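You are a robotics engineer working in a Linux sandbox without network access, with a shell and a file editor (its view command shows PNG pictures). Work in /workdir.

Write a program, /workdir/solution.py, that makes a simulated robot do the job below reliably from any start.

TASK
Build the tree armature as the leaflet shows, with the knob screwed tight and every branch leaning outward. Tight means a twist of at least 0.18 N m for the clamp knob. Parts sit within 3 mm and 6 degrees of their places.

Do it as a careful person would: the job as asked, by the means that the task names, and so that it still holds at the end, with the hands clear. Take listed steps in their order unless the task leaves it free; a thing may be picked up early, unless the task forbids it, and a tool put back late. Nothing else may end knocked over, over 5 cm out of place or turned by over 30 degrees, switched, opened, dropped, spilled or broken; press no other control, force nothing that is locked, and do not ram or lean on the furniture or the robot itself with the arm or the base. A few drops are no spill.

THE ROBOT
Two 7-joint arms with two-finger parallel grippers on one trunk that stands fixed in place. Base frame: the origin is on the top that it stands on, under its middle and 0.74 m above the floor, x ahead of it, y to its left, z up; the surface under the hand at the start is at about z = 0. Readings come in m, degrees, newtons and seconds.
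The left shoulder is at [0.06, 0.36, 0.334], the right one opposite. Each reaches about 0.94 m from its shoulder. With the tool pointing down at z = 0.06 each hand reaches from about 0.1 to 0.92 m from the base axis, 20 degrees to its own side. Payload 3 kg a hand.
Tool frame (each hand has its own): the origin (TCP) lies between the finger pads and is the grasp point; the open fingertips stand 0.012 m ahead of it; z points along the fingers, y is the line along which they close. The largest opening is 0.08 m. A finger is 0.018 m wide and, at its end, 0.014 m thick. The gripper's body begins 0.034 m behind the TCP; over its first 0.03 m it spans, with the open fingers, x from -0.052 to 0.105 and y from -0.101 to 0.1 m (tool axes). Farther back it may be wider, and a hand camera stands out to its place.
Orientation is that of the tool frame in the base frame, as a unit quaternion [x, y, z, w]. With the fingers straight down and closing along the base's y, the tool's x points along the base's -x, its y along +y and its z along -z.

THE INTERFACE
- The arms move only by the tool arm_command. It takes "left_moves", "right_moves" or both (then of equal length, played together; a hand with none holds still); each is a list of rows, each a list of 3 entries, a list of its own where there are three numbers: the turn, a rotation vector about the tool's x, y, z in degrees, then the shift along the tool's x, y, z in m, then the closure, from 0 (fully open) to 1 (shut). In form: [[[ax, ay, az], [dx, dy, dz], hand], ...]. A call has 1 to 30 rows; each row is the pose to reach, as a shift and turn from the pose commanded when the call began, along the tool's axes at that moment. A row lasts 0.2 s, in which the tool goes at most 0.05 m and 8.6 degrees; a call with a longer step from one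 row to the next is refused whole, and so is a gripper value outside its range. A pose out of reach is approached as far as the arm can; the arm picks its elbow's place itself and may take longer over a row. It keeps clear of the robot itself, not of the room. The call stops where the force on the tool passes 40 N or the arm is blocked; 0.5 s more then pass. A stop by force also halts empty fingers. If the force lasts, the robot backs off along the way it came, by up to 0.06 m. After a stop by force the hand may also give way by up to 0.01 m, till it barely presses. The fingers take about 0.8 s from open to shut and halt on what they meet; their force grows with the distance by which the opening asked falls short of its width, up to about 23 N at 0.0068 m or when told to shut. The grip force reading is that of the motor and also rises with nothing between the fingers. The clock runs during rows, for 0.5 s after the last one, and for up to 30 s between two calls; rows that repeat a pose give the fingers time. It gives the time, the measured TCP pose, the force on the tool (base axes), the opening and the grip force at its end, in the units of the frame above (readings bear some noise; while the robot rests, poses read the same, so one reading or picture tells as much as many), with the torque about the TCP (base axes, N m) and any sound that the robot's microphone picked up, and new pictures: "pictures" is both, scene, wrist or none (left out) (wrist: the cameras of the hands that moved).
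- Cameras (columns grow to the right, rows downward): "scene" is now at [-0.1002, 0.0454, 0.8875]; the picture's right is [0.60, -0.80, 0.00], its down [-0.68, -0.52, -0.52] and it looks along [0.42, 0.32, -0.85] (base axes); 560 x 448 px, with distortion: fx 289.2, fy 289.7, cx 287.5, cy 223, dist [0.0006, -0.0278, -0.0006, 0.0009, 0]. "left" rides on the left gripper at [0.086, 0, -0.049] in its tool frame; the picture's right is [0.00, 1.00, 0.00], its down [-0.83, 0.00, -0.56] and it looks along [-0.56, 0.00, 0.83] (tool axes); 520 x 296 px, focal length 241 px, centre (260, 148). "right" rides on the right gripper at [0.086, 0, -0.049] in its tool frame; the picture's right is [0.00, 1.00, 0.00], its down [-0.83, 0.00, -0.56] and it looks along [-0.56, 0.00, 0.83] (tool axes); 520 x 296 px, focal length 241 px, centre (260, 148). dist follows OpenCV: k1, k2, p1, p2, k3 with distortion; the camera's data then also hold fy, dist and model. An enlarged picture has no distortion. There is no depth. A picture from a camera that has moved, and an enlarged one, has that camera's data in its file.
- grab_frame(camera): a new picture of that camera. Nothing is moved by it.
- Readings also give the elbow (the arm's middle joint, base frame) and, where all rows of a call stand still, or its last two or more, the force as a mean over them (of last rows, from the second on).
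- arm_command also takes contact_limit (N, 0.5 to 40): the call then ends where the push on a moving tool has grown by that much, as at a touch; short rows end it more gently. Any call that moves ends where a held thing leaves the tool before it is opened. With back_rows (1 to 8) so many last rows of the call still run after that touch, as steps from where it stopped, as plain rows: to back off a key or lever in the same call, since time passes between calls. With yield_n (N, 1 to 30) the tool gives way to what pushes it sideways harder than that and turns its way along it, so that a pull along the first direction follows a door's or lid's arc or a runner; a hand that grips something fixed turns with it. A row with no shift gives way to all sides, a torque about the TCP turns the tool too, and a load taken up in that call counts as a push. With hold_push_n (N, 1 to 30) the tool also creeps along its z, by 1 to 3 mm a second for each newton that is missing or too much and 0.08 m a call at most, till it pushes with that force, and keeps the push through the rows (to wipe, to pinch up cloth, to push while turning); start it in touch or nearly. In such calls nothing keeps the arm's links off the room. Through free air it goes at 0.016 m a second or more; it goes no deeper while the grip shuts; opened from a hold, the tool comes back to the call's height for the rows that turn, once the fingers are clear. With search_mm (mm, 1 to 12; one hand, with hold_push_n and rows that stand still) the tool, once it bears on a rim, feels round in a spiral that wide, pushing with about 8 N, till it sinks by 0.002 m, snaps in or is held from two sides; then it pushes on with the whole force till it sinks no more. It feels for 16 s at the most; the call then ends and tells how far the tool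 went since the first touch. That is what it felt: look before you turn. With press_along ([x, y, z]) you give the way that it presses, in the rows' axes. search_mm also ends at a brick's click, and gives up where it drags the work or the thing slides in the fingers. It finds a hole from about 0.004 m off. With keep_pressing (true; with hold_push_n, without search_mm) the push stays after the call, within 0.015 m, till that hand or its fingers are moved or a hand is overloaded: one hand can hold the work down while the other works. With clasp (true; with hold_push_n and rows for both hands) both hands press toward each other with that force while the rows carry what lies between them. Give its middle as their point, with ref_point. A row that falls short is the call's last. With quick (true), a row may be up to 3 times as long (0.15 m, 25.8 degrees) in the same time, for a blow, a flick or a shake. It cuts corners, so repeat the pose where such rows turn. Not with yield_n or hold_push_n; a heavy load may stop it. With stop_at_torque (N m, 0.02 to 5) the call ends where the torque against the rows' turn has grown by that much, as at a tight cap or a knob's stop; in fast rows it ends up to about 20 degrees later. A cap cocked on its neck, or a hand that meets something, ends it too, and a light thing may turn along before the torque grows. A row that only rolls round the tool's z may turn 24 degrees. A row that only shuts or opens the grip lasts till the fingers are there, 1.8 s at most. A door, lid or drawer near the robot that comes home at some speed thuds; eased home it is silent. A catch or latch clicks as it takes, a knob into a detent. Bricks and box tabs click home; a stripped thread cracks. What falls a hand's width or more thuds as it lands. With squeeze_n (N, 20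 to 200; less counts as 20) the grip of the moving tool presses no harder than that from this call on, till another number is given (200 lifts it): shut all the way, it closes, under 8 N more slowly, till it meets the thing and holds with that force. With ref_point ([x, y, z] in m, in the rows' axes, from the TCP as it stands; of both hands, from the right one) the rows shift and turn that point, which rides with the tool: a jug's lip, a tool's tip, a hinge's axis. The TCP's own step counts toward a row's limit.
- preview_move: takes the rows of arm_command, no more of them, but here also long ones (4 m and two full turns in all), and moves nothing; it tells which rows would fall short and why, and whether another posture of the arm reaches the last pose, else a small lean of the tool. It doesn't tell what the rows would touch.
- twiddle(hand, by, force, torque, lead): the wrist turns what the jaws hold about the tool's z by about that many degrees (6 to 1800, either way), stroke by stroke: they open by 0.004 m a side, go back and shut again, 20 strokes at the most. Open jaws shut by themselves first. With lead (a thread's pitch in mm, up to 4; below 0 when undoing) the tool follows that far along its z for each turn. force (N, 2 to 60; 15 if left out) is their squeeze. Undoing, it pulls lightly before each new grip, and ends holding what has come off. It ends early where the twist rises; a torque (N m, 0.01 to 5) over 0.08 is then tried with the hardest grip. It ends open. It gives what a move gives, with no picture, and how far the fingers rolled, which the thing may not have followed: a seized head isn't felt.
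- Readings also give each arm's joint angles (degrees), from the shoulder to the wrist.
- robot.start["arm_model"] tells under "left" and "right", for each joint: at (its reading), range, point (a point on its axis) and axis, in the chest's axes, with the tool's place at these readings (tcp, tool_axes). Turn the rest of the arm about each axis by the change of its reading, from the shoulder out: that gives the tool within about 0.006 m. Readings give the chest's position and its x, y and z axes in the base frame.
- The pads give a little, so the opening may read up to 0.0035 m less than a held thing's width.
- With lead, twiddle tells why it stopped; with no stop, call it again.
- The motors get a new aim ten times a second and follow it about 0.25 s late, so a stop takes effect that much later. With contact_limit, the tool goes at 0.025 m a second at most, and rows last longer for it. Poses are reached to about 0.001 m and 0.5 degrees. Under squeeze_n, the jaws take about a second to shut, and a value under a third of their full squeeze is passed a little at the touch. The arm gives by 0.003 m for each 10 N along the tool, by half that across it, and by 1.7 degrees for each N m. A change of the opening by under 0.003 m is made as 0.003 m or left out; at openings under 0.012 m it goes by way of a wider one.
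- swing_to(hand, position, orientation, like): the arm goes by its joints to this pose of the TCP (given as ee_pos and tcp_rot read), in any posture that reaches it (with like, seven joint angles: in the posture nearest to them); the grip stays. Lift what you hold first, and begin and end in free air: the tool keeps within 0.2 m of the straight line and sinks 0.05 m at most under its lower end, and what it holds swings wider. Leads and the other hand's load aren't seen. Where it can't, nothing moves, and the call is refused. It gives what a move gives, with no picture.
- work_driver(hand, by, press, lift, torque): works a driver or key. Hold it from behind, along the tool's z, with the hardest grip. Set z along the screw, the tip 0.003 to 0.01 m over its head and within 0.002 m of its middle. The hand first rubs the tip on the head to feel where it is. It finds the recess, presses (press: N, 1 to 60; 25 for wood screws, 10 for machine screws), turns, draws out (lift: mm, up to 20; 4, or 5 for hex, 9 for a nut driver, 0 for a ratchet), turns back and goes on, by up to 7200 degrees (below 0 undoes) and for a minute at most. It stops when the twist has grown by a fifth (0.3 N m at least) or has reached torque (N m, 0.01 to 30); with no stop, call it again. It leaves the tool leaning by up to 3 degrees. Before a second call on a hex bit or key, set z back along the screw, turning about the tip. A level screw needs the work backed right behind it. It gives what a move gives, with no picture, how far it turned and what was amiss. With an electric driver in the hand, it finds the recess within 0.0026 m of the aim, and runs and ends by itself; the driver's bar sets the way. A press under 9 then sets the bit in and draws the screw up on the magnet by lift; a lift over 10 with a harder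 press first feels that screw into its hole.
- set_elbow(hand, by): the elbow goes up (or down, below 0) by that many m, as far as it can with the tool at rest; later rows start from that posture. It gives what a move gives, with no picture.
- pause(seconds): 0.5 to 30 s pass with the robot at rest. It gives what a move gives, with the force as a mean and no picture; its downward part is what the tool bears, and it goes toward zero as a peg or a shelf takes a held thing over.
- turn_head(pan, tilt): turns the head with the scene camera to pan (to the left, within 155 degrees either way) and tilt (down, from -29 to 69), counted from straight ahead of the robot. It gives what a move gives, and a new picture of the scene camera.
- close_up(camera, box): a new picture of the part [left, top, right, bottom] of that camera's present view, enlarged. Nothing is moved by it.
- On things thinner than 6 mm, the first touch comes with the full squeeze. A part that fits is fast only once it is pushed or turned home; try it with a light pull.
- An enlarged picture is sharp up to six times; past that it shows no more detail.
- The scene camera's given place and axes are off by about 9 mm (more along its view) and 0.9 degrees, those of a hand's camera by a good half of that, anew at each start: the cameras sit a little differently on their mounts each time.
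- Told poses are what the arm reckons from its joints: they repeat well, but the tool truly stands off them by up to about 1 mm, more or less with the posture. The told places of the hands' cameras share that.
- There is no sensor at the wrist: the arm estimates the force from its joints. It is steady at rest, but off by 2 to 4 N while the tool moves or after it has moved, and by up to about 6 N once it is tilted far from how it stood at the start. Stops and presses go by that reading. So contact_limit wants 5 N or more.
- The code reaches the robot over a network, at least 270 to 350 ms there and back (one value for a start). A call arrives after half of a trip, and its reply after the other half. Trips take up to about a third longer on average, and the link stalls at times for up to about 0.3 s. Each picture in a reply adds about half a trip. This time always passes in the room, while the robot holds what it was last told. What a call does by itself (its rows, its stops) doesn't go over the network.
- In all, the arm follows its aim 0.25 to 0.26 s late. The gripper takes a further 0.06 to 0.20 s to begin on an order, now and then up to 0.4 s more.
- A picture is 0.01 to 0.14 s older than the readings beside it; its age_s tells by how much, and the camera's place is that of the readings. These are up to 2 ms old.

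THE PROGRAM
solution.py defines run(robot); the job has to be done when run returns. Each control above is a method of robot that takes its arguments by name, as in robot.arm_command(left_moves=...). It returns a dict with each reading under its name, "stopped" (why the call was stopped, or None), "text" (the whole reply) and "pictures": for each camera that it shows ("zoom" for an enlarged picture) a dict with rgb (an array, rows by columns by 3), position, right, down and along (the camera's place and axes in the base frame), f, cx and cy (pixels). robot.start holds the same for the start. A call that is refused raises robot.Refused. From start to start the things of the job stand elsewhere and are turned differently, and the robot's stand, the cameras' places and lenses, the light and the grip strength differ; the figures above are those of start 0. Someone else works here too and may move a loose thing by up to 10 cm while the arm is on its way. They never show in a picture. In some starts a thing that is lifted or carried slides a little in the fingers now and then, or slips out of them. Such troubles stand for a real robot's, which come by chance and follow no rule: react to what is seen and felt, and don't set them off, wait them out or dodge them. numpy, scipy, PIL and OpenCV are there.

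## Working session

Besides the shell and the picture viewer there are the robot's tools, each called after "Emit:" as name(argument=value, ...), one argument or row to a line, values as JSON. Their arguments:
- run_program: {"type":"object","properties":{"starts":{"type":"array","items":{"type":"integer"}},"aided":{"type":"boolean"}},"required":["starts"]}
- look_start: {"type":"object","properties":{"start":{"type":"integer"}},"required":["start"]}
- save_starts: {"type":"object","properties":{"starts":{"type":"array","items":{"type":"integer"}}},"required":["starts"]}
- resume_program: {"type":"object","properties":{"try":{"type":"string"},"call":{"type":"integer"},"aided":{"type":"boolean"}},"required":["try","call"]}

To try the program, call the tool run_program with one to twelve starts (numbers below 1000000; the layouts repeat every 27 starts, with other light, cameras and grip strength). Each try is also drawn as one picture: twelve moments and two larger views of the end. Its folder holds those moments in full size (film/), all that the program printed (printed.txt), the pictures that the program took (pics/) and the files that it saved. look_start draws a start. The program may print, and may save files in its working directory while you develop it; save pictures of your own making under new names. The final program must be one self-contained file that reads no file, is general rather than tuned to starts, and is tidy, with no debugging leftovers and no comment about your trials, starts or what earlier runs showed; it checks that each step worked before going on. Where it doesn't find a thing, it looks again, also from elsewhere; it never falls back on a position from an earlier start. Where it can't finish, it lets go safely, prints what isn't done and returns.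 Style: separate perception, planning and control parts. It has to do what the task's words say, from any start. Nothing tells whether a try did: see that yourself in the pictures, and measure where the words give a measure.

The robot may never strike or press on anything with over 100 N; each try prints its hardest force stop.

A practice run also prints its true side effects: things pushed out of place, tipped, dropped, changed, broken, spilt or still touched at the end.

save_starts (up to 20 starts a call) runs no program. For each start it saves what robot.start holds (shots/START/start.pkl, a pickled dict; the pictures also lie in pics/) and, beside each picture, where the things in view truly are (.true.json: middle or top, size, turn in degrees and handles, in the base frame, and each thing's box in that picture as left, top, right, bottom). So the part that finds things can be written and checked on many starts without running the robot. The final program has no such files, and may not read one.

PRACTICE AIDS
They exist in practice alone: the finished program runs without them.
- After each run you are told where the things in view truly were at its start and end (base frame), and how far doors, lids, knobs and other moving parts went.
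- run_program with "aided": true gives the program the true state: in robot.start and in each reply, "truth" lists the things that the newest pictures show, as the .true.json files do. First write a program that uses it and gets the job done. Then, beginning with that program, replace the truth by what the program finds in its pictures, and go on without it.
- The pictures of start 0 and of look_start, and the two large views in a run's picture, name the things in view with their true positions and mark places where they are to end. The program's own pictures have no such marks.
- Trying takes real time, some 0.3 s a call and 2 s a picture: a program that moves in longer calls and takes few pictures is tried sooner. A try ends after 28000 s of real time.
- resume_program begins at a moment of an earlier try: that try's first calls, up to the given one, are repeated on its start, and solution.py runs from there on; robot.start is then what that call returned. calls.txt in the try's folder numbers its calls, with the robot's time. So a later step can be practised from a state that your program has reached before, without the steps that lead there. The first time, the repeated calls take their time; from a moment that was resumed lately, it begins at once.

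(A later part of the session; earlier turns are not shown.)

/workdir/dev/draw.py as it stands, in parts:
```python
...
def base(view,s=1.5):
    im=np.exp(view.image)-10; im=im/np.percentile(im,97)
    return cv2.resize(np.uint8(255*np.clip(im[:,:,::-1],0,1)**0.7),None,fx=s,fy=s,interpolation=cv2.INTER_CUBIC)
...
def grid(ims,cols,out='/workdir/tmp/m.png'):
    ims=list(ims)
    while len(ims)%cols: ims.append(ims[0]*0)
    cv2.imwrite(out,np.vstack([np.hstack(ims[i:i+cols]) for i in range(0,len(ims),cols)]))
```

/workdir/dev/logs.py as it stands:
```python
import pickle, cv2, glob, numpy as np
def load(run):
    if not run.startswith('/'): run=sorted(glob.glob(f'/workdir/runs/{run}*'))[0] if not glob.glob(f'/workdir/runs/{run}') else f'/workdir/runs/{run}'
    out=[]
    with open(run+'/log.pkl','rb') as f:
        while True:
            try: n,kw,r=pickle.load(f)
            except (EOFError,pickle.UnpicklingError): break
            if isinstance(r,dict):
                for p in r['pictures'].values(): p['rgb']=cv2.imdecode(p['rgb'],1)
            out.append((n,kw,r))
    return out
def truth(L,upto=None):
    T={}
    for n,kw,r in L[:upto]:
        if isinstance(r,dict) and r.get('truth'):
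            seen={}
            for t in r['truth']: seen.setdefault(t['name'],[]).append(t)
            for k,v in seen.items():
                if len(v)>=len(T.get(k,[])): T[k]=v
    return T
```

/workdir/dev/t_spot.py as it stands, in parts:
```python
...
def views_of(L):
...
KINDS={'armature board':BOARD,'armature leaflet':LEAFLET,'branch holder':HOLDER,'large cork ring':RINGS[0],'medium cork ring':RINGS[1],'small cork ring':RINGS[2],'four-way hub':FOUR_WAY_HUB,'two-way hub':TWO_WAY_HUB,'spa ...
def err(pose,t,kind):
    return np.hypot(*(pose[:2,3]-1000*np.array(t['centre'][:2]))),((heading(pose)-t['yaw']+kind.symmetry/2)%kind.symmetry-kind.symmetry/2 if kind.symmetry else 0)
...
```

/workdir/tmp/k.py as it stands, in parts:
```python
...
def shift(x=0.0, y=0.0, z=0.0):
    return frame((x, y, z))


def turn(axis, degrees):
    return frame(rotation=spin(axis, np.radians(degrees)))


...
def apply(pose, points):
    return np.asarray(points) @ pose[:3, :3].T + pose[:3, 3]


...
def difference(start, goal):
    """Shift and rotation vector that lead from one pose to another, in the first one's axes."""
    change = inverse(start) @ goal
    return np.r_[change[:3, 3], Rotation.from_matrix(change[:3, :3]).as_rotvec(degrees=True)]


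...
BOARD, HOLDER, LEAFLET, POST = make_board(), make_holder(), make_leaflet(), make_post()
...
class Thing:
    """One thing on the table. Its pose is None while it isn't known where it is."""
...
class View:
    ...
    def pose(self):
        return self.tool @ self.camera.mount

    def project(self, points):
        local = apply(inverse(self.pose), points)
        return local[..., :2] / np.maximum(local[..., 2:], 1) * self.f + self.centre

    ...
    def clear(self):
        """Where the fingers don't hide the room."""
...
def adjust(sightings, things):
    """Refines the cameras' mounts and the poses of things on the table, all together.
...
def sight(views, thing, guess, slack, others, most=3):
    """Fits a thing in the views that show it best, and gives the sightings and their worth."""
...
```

View /workdir/tmp/m.png

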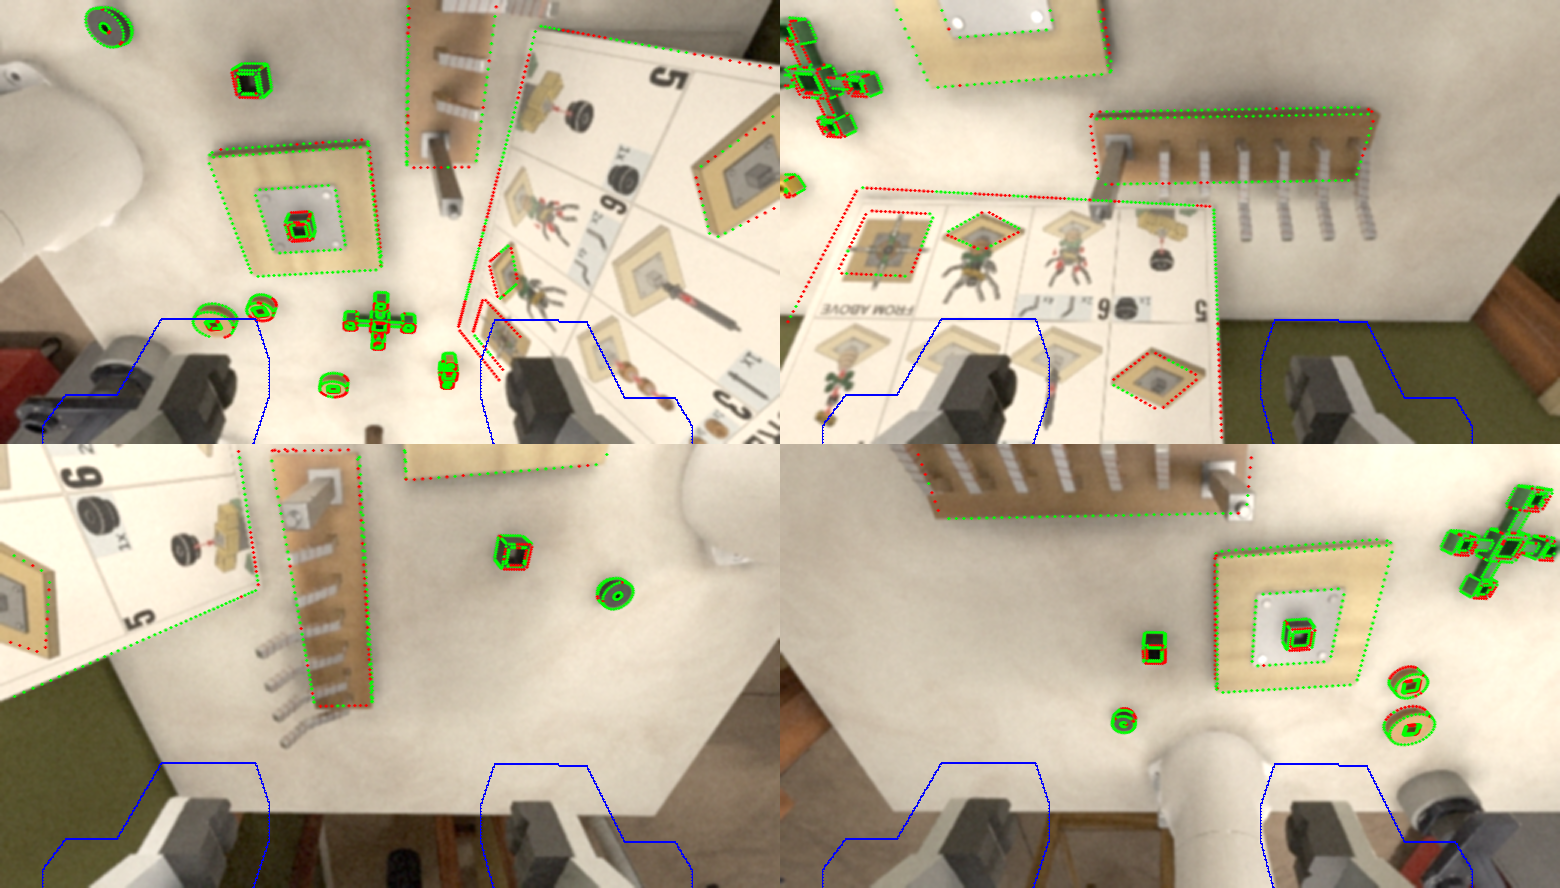

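```bash
cd /workdir/dev; cat > t_id2.py <<'E'
from t_spot import *
import k, draw
ims=[]
for s in sys.argv[1:]:
    L=load(f'012_start{s}'); T=truth(L); cams,V=views_of(L); t0=time.time(); line=s
    M0={h:c.mount.copy() for h,c in cams.items()}
    things={n:Thing(n,kk,shift(*(1000*np.array(T[n][0]['centre'][:2])))@turn(Z,T[n][0]['yaw'])) for n,kk in KINDS.items() if kk is not LEAFLET}
    known=list(things.values())
    for rnd in range(4):
        S=[]
        for t in known: S+=[x for x in sight(V,t,t.pose,np.array([5,5,3,0,0,1])/(1+rnd),[x for x in known if x is not t],8)[0] if x[2].support>0.5]
        adjust(S,known)
        if rnd in(0,3): print(s,rnd,len(S),'%.3f'%np.mean([m.support for _,_,m in S]),np.array([err(t.pose,T[n][0],t.kind)[0] for n,t in things.items()]).round(1),*[difference(M0[h],c.mount) for h,c in cams.items()])
    for v in (V[0],V[-1]):
        # rectify the finger front plane x=9
        y,z=np.meshgrid(np.arange(-70,70,0.2),np.arange(22,-16,-0.2))
        uv=v.project(apply(v.tool,np.dstack([np.full(y.shape,9.),y,z]))).astype(np.float32)
        ims.append(cv2.remap(draw.base(v,1),uv,None,cv2.INTER_CUBIC))
draw.grid(ims,2)
E
python3 t_id2.py 27 29 32 33 39
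```

```text
27 0 38 0.879 [1.1 0.6 0.1 0.6 0.4 0.6 0.7 0.8 0.9] [-1.06 -0.42  1.5  -0.28 -0.05 -0.35] [-0.8  -5.87  1.87 -0.46 -0.19 -0.25]
27 3 38 0.868 [1.1 0.6 0.1 0.6 0.4 0.6 0.7 0.8 0.9] [-1.07 -0.44  1.49 -0.28 -0.05 -0.36] [-0.76 -5.92  1.89 -0.47 -0.19 -0.25]
29 0 41 0.799 [1.8 1.9 1.6 1.5 1.  1.1 1.1 3.1 3.6] [  4.54  -6.16 -10.99  -0.38   0.27  -0.65] [-5.66  5.09  4.27  0.25  0.55 -0.31]
29 3 42 0.836 [1.9 1.8 1.7 1.4 1.  1.1 1.1 3.2 3.6] [  4.72  -5.7  -11.    -0.34   0.25  -0.61] [-5.75  5.03  4.18  0.24  0.56 -0.3 ]
32 0 42 0.826 [0.9 1.  0.7 0.9 1.  0.8 0.7 0.8 1.6] [ 2.73  7.5  -9.93 -0.12  0.01 -0.15] [ 1.75 -6.76  8.28 -0.34  0.76 -0.29]
32 3 42 0.852 [1.1 1.  0.9 0.9 1.1 0.9 0.7 0.8 1.5] [  2.71   7.88 -10.12  -0.08   0.01  -0.15] [ 1.68 -7.03  8.64 -0.36  0.77 -0.31]
33 0 39 0.843 [0.2 0.5 0.5 0.5 0.5 0.2 0.4 0.4 0.8] [  0.63   7.83 -12.56   0.17  -0.03  -0.18] [-6.02  2.78  6.65  0.61 -0.14  0.23]
33 3 39 0.889 [0.2 0.5 0.6 0.5 0.5 0.3 0.4 0.4 0.8] [  0.86   7.79 -12.64   0.16  -0.06  -0.19] [-6.05  2.75  6.78  0.61 -0.14  0.23]
39 0 39 0.838 [0.4 1.2 0.3 0.1 0.9 0.2 0.5 2.1 0.4] [-1.52  3.55 -4.73  0.06  0.19  0.07] [-1.51 -0.79 -3.17  0.02 -0.   -0.21]
39 3 38 0.851 [0.4 1.2 0.3 0.1 0.9 0.2 0.5 2.1 0.4] [-1.47  3.35 -4.78  0.03  0.19  0.07] [-1.59 -0.76 -3.2   0.02  0.01 -0.2 ]
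```

View /workdir/tmp/m.png

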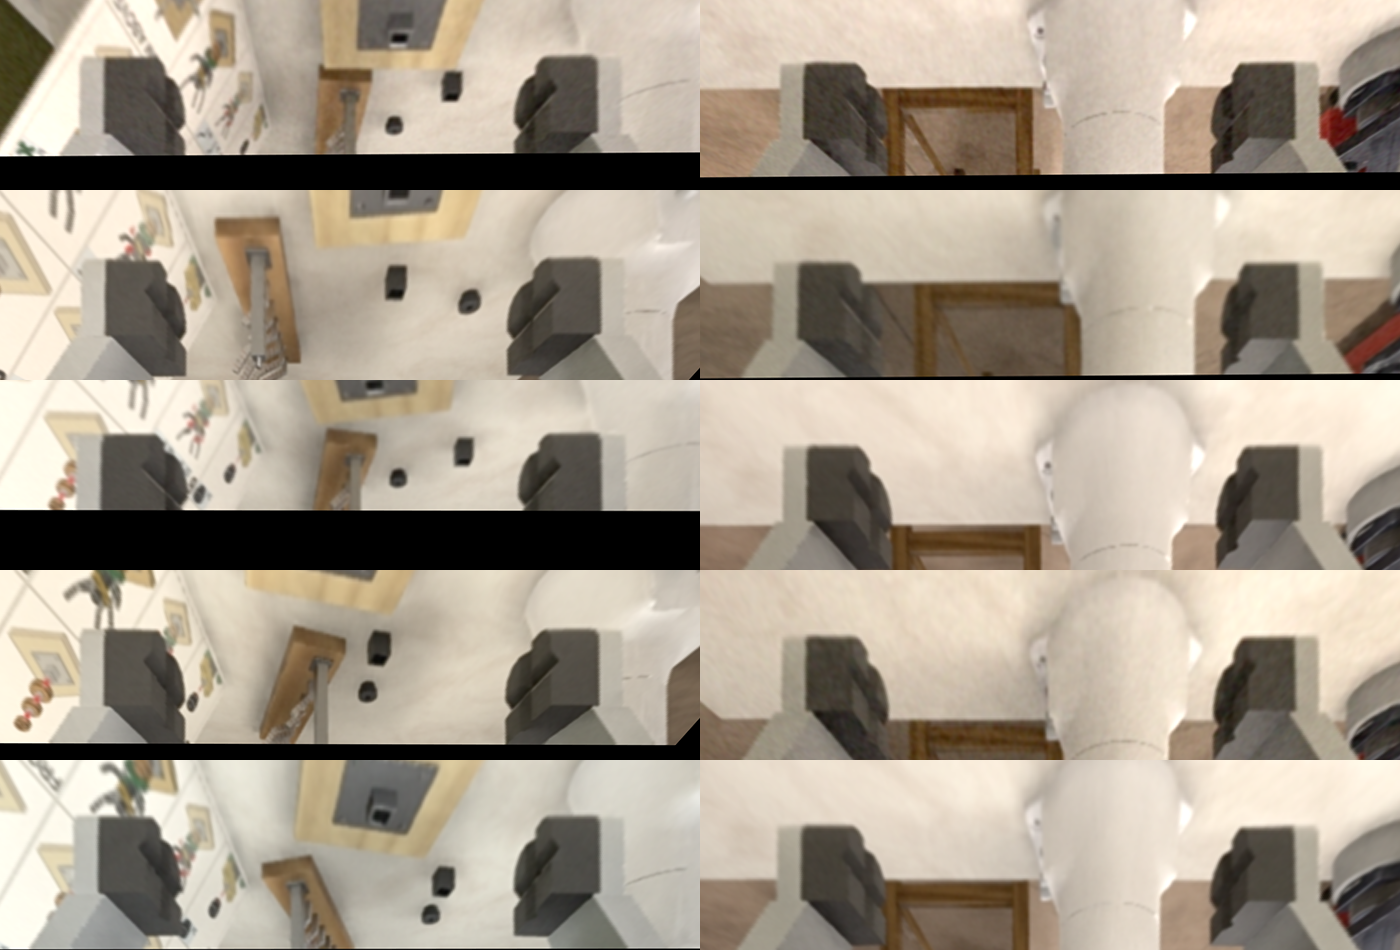

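```bash
cd /workdir; grep -n -i -A1 "twiddle\|stroke\|rolled\|twist" runs/00[78]_start10/printed.txt | cut -c1-420 | tail -20; cd dev; cat > t_leaf.py <<'E'
from t_spot import *
import k, draw
A=[]
for s in (27,28,31,32,33,34,36,38,39):
    L=load(f'012_start{s}'); T=truth(L); cams,V=views_of(L)
    things={n:Thing(n,kk,shift(*(1000*np.array(T[n][0]['centre'][:2])))@turn(Z,T[n][0]['yaw'])) for n,kk in KINDS.items()}
    leaf=things.pop('armature leaflet'); known=list(things.values())
    for rnd in range(2):
        S=[]
        for t in known: S+=[x for x in sight(V,t,t.pose,np.array([5,5,3,0,0,1])/(1+rnd),[x for x in known if x is not t],8)[0] if x[2].support>0.5]
        adjust(S,known)
    u,v=np.meshgrid(np.arange(-225,225,.4),np.arange(235,-15,-.4))
    W=apply(leaf.pose@shift(y=-96.5)@turn(X,63),np.dstack([u,v,0*u]))
    for vw in V[3:6]:
        uv=vw.project(W).astype(np.float32); a=cv2.remap(np.exp(vw.image),uv,None,cv2.INTER_CUBIC); m=cv2.remap(vw.clear(),uv,None,cv2.INTER_NEAREST)>0
        if m.sum()>1000: a/=np.percentile(a[m],80,axis=0); a[~m]=np.nan; A.append(a)
m=np.nan_to_num(np.nanmean(A,0)); m=np.uint8(np.clip(m,0,1.1)**2*210)[:,:,::-1].copy()
for patch in ([(113, 30), (187, 30), (187, 105), (113, 105)], [(10, 45), (57, 22), (94, 54), (48, 72)],[(-191, 192), (-143, 170), (-105, 200), (-153, 222)],[(-210,0),(210,0),(210,297),(-210,297)]):
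    cv2.polylines(m,[np.int32([((a+225)*2.5,(235-b)*2.5) for a,b in patch])],True,(0,0,255),1)
cv2.imwrite('/workdir/tmp/m.png',m)
E
python3 t_leaf.py 2>/dev/null
```

```text
runs/008_start10/printed.txt:34:    ['clock: 335.5', 'left_ee_pos: [0.3696, 0.2595, 0.1891]', 'left_tcp_rot: [0.802, -0.597, -0.003, 0.004]', 'left_contact_force: [0.6, -0.9, 0.0]', 'left_mean force: [0.41, -0.72, 0.16]', 'left_wrist_torque: [0.06, 0.02, -0.03]', 'left_grip_width: 0.0451', 'left_gripper_force: 0.0', 'fingers rolled: 971.0', 'strokes: 6']
runs/008_start10/printed.txt-35-   TRUTH {'name': 'armature board', 'centre': [0.369, 0.259, 0.023], 'yaw': -93.0, 'tilt': 0, 'foot_top_z': [0.0, 0.045]}
--
runs/008_start10/printed.txt:37:    ['clock: 400.9', 'left_ee_pos: [0.3702, 0.2591, 0.1857]', 'left_tcp_rot: [0.801, -0.599, -0.001, -0.002]', 'left_contact_force: [-0.9, -0.5, -0.8]', 'left_mean force: [-1.0, -0.51, -0.68]', 'left_wrist_torque: [0.02, 0.02, 0.0]', 'left_grip_width: 0.0451', 'left_gripper_force: 0.0', 'fingers rolled: 900.0', 'strokes: 6']
runs/008_start10/printed.txt-38-   TRUTH {'name': 'armature board', 'centre': [0.369, 0.259, 0.023], 'yaw': -93.0, 'tilt': 0, 'foot_top_z': [0.0, 0.045]}
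--
runs/008_start10/printed.txt:40:    ['clock: 439.9', 'left_ee_pos: [0.3696, 0.2593, 0.1841]', 'left_tcp_rot: [0.973, 0.232, -0.002, 0.002]', 'left_contact_force: [-0.1, -0.8, -0.5]', 'left_mean force: [-0.17, -0.87, -0.45]', 'left_wrist_torque: [0.08, 0.01, 0.07]', 'left_grip_width: 0.0458', 'left_gripper_force: 0.1', 'fingers rolled: 293.0', 'strokes: 4', 'stopped: the twist at the wrist rose to the torque asked for
runs/008_start10/printed.txt-41-   TRUTH {'name': 'armature board', 'centre': [0.369, 0.259, 0.023], 'yaw': -93.0, 'tilt': 0, 'foot_top_z': [0.0, 0.045]}
```

View /workdir/tmp/m.png

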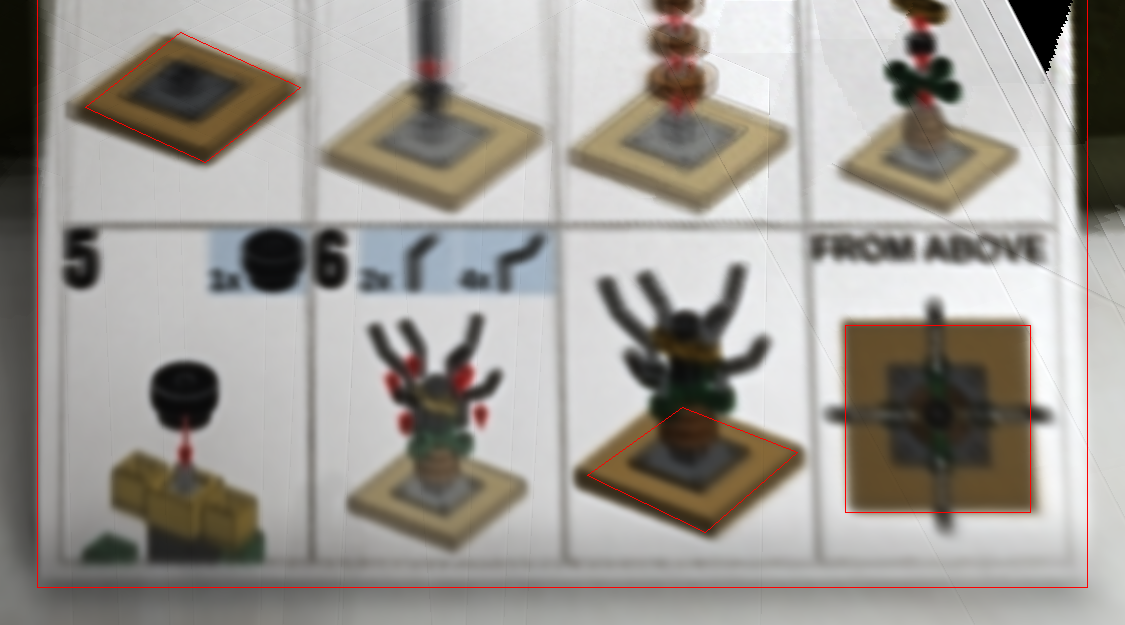

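```bash
cd /workdir; wc -l src/*.py dev/*.py; cat src/a_geometry.py src/b_models.py
```

```text
   80 src/a_geometry.py
  229 src/b_models.py
   38 src/c2_scene.py
  254 src/c_perception.py
   77 src/d1_kinematics.py
   14 dev/draw.py
   58 dev/ex.py
   51 dev/kin0.py
   21 dev/logs.py
   21 dev/logwrap.py
   33 dev/m1.py
   44 dev/m2.py
   30 dev/m3.py
  123 dev/meas.py
   12 dev/mont.py
   27 dev/t_id.py
   19 dev/t_id2.py
   20 dev/t_leaf.py
   25 dev/t_spot.py
 1176 total
"""Builds the tree armature: post, rings, hubs, spacer, knob and branches.

Lengths are in mm and poses are 4 x 4 matrices in the base frame. The file has
six parts: geometry, models, perception, planning, control and the job itself.
"""
import itertools

import cv2
import numpy as np
from scipy.spatial.transform import Rotation

X, Y, Z = np.eye(3)


# ------------------------------------------------------------------ geometry

def frame(position=(0, 0, 0), rotation=np.eye(3)):
    pose = np.eye(4)
    pose[:3, :3], pose[:3, 3] = rotation, position
    return pose


def shift(x=0.0, y=0.0, z=0.0):
    return frame((x, y, z))


def turn(axis, degrees):
    return frame(rotation=spin(axis, np.radians(degrees)))


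def spin(axis, angle):
    """Rotation matrices about one axis, for one angle or an array of them (radians)."""
    cross = np.cross(np.eye(3), axis)
    angle = np.asarray(angle)[..., None, None]
    return np.eye(3) + np.sin(angle) * cross + (1 - np.cos(angle)) * (cross @ cross)


def inverse(pose):
    return np.linalg.inv(pose)


def apply(pose, points):
    return np.asarray(points) @ pose[:3, :3].T + pose[:3, 3]


def unit(vectors):
    return vectors / np.maximum(np.linalg.norm(vectors, axis=-1, keepdims=True), 1e-9)


def nudge(step):
    """The pose change for a shift (mm) and a rotation vector (degrees)."""
    return frame(step[:3], Rotation.from_rotvec(step[3:], degrees=True).as_matrix())


def difference(start, goal):
    """Shift and rotation vector that lead from one pose to another, in the first one's axes."""
    change = inverse(start) @ goal
    return np.r_[change[:3, 3], Rotation.from_matrix(change[:3, :3]).as_rotvec(degrees=True)]


def distance(a, b):
    return np.linalg.norm(a[:3, 3] - b[:3, 3])


def raised(pose, height):
    return shift(z=height) @ pose


def heading(pose):
    return np.degrees(np.arctan2(pose[1, 0], pose[0, 0]))


def lean(pose):
    return np.degrees(np.arccos(np.clip(pose[2, 2], -1, 1)))


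def pointing_down(x, y, z, yaw):
    """A tool pose with the fingers down and the camera towards the given direction."""
    return shift(x, y, z) @ turn(Z, yaw) @ turn(X, 180)


# -------------------------------------------------------------------- models

def rectangle(length, width):
    return np.array([(1, 1), (-1, 1), (-1, -1), (1, -1)]) * (length / 2, width / 2)


def circle(diameter, count=36):
    angles = np.arange(count) * 2 * np.pi / count
    return np.c_[np.cos(angles), np.sin(angles)] * diameter / 2


def level(outline, z):
    return np.c_[outline, np.full(len(outline), z)]


class Shape:
    """Convex solids, and sample points along the edges that a camera can see.

    A row of `samples` holds a point, the edge's direction, the normals of the two faces
    that meet there and the point at which its visibility is tested. A smooth edge lies
    on a round wall and shows only where it is the outline.
    """

    def __init__(self, spacing=2.5):
        self.spacing = spacing
        self.samples, self.smooth = np.zeros((0, 5, 3)), np.zeros(0, bool)
        self.planes, self.first_planes, self.corners = np.zeros((0, 4)), [], []
        self.middle, self.radius = np.zeros(3), 0.0

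    def edge(self, a, b, one, other, smooth=False, offset=0):
        count = max(1, round(np.linalg.norm(b - a) / self.spacing) - 1)
        points = np.linspace(a, b, count + 2)[1:-1]
        rows = np.stack(np.broadcast_arrays(points, unit(b - a), one, other, points + offset), 1)
        self.samples = np.concatenate([self.samples, rows])
        self.smooth = np.r_[self.smooth, [smooth] * count]

    def prism(self, outline, low, high, place=np.eye(4), edges=('foot', 'wall', 'top'), solid=True):
        foot, top = apply(place, level(outline, low)), apply(place, level(outline, high))
        up = place[:3, 2]
        walls = unit(np.cross(np.roll(foot, -1, 0) - foot, up))
        for i in range(len(outline)):
            if 'foot' in edges:
                self.edge(foot[i - 1], foot[i], walls[i - 1], -up)
            if 'top' in edges:
                self.edge(top[i - 1], top[i], walls[i - 1], up)
            if 'wall' in edges:
                self.edge(foot[i], top[i], walls[i - 1], walls[i], smooth=len(outline) > 8)
        if solid:
            normals, anchors = np.vstack([walls, up, -up]), np.vstack([foot, top[0], foot[0]])
            self.first_planes.append(len(self.planes))
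            self.planes = np.vstack([self.planes, np.c_[normals, (normals * anchors).sum(1)]])
            self.corners.append(np.vstack([foot, top]))
            corners = np.vstack(self.corners)
            self.middle = (corners.min(0) + corners.max(0)) / 2
            self.radius = np.linalg.norm(corners - self.middle, axis=1).max()
        return self

    def hole(self, mouth, z, bore=None, depth=0.0, up=Z):
        """The rim of a hole in the face at height z and, below it, the end of its chamfer."""
        rim = level(mouth, z)
        for i in range(len(rim)):
            self.edge(rim[i - 1], rim[i], up, up)
            if bore is not None:
                inner = level(bore, z - depth * up[2])
                self.edge(inner[i - 1], inner[i], up, up, offset=depth * up)
        return self

    def socket(self, outer, mouth, bore, low, high, at=(0, 0)):
        self.prism(rectangle(outer, outer) + at, low, high)
        return self.hole(rectangle(mouth, mouth) + at, high, rectangle(bore, bore) + at, (mouth - bore) / 2)

    def gap(self, points):
        """About how far points lie outside the nearest solid."""
        heights = points @ self.planes[:, :3].T - self.planes[:, 3]
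        return np.maximum.reduceat(heights, self.first_planes, axis=1).min(1)

    def hides(self, points, eye):
        """Which points are hidden from the eye by one of the solids."""
        inside = self.planes[:, 3] - 0.15 - points @ self.planes[:, :3].T
        slope = unit(eye - points) @ self.planes[:, :3].T
        reach = inside / np.where(np.abs(slope) < 1e-9, 1e-9, slope)
        enter = np.maximum.reduceat(np.where(slope < 0, reach, -np.inf), self.first_planes, axis=1)
        leave = np.minimum.reduceat(np.where(slope < 0, np.inf, reach), self.first_planes, axis=1)
        ahead = enter < np.linalg.norm(eye - points, axis=1)[:, None]
        return ((enter < leave) & (leave > 0.3) & ahead).any(1)


class Kind:
    """A sort of thing: its shape, how it is spotted from above and how it is gripped.

    `inside` and `outside` are points that do and don't show its colour. It looks the same
    after a turn by `symmetry` degrees. `grips` are tool poses in its frame, with the jaws
    `width` apart.
    """

    def __init__(self, shape, colour=None, inside=(), outside=(), symmetry=360, grips=(), width=0):
        self.shape, self.colour, self.symmetry = shape, colour, symmetry
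        self.inside, self.outside = np.array(inside, float), np.array(outside, float)
        self.grips, self.width = grips, width


def grips_round(z, step, first=0):
    return [pointing_down(0, 0, z, yaw) for yaw in range(first, 360, step)]


def square_ring(side):
    corners = rectangle(side, side)
    return np.vstack([corners, (corners + np.roll(corners, 1, 0)) / 2])


def make_board():
    shape = Shape(7).prism(rectangle(170, 170), 0, 20).prism(rectangle(90, 90), 20, 24, edges=('top',))
    shape.spacing = 2.5
    shape.socket(25.6, 20, 16.6, 24, 45)
    inside = np.vstack([square_ring(110), square_ring(155)])
    outside = np.vstack([square_ring(70), square_ring(205)])
    return Kind(shape, 'wood', level(inside, 20), level(outside, 20), 90, grips_round(39, 90), 25.6)


def make_post():
    shape = Shape().prism(rectangle(16, 16), 0, 20).prism(rectangle(28, 28), 20, 24)
    shape.prism(circle(7.6, 12), 141, 153, edges=('wall', 'top'))
    shape.prism(rectangle(16, 16), 24, 141, edges=('top',))
    shape.spacing = 5
    shape.prism(rectangle(16, 16), 24, 141, edges=('wall',), solid=False)
    return Kind(shape, symmetry=90, grips=grips_round(125, 90), width=16)


def make_ring(diameter):
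    shape = Shape().prism(circle(diameter), 0, 16)
    shape.spacing = 1.5
    shape.hole(rectangle(18.6, 18.6), 16, rectangle(16.6, 16.6), 1)
    inside, outside = circle(diameter - 7, 16), np.vstack([circle(diameter + 10, 16), circle(4, 6)])
    return Kind(shape, 'brown', level(inside, 16), level(outside, 16), 90, grips_round(17, 30), diameter)


def make_hub(colour, count, radius, grips, width):
    shape = Shape().socket(26, 18.6, 16.6, 0, 20)
    inside = [square_ring(22)]
    for at in circle(2 * radius, count):
        shape.socket(18, 12.5, 10, 0, 20, at)
        arm = rectangle(radius - 22, 10) + (radius / 2 + 2, 0)
        shape.prism(arm, 0, 13.5, turn(Z, np.degrees(np.arctan2(at[1], at[0]))), ('top',) if count > 2 else ())
        inside += [square_ring(14) + at, [at * 0.55]]
    inside = np.vstack(inside)
    around = np.vstack([circle(size, 24) for size in (44, 64, 84, 2 * radius + 36)])
    outside = around[np.abs(shape.gap(level(around, 10)) - 12) < 6]
    return Kind(shape, colour, level(inside, 18), level(outside, 18), 360 // count, grips, width)


def make_spacer():
    shape = Shape().socket(24, 18.6, 16.6, 0, 30)
    inside = np.vstack([square_ring(18), square_ring(8)])
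    return Kind(shape, 'dark', level(inside, 26), level(circle(46, 16), 26), 90, grips_round(24, 90), 24)


def make_knob():
    shape = Shape().prism(circle(22.5, 24), 0, 8, edges=('foot', 'wall')).prism(circle(30), 8, 20)
    shape.hole(circle(8, 16), 20)
    inside = np.vstack([circle(23, 12), circle(10, 4)])
    return Kind(shape, 'dark', level(inside, 16), level(circle(44, 16), 16), 0, grips_round(19, 30), 29.5)


def make_branch(pieces, grip):
    """A square rod that bends towards +x; a piece is its length and its angle from upright."""
    shape, start = Shape(), np.zeros(3)
    for i, (length, angle) in enumerate(pieces):
        place = frame(start) @ turn(Y, angle)
        shape.spacing = 1.3
        shape.prism(rectangle(9, 9), 0, length, place, ('foot',) * (i == 0) + ('top',) * (i == len(pieces) - 1))
        shape.spacing = 3
        shape.prism(rectangle(9, 9), 0, length, place, ('wall',), solid=False)
        start = apply(place, length * Z)
    return Kind(shape, grips=[pointing_down(grip[0], 0, grip[1], 0)], width=9)


def make_holder():
    shape = Shape(7).prism(rectangle(280, 73), 0, 22)
    along = np.arange(-130, 131, 20)
    inside = [(u, v) for u in along for v in (-28, 28)]
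    outside = [(u, v) for u in along for v in (-50, 50)] + [(u, v) for u in (-152, 152) for v in range(-25, 26, 10)]
    return Kind(shape, 'brown', level(inside, 22), level(outside, 22), 180)


def make_leaflet():
    """A sheet on a stand, facing -y. It is spotted by the boards that are printed on it."""
    sheet = shift(y=-96.5) @ turn(X, 63)
    shape = Shape(5)
    side = np.array([(-96.5, 0), (96.5, 0), (96.5, 200), (40, 268)])
    shape.prism(side, -210, 210, frame(rotation=np.c_[Y, Z, X]), edges=())
    shape.prism(rectangle(420, 297) + (0, 148.5), -1, 0, sheet, ('top',), solid=False)
    for patch in ([(113, 30), (187, 30), (187, 105), (113, 105)], [(10, 45), (57, 22), (94, 54), (48, 72)],
                  [(-191, 192), (-143, 170), (-105, 200), (-153, 222)]):
        shape.prism(np.array(patch), -1, 0, sheet, ('top',), solid=False)
    inside = {40: (-160, -70, -28, 25, 78, 122, 178), 92: (122, 135, 165, 178), 174: (-75, -22, 22, 78, 124, 172)}
    outside = {40: (-105, -3, 103, 198), 92: (-180, -120, -95, -5, 10, 95, 198), 174: (-195, -102, 0, 103, 195)}
    inside, outside = (apply(sheet, [(u, v, 0) for v in rows for u in rows[v]]) for rows in (inside, outside))
    return Kind(shape, 'wood', inside, outside)


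def make_fingers(opening):
    """The two fingers in the tool's frame, a little oversize."""
    shape = Shape()
    for side in (1, -1):
        for width, thick, out, low, high in ((20, 16, 7.5, -13, 13), (24, 20, 16, -36, -10)):
            shape.prism(rectangle(width, thick) + (0, side * (opening / 2 + out)), low, high, edges=())
    return shape


BOARD, HOLDER, LEAFLET, POST = make_board(), make_holder(), make_leaflet(), make_post()
RINGS = [make_ring(diameter) for diameter in (58, 48, 38)]
FOUR_WAY_HUB = make_hub('green', 4, 43, grips_round(16, 90, 45), 36)
TWO_WAY_HUB = make_hub('yellow', 2, 26, grips_round(16, 180), 26)
SPACER, KNOB = make_spacer(), make_knob()
LONG_BRANCH = make_branch([(43, 0), (45.5, 58), (39, 29)], grip=(12, 50))
SHORT_BRANCH = make_branch([(43, 0), (40.4, 40)], grip=(10, 55))


class Thing:
    """One thing on the table. Its pose is None while it isn't known where it is."""

    def __init__(self, name, kind, pose=None):
        self.name, self.kind, self.shape, self.pose = name, kind, kind.shape, pose

    @property
    def middle(self):
        return apply(self.pose, self.shape.middle)
```

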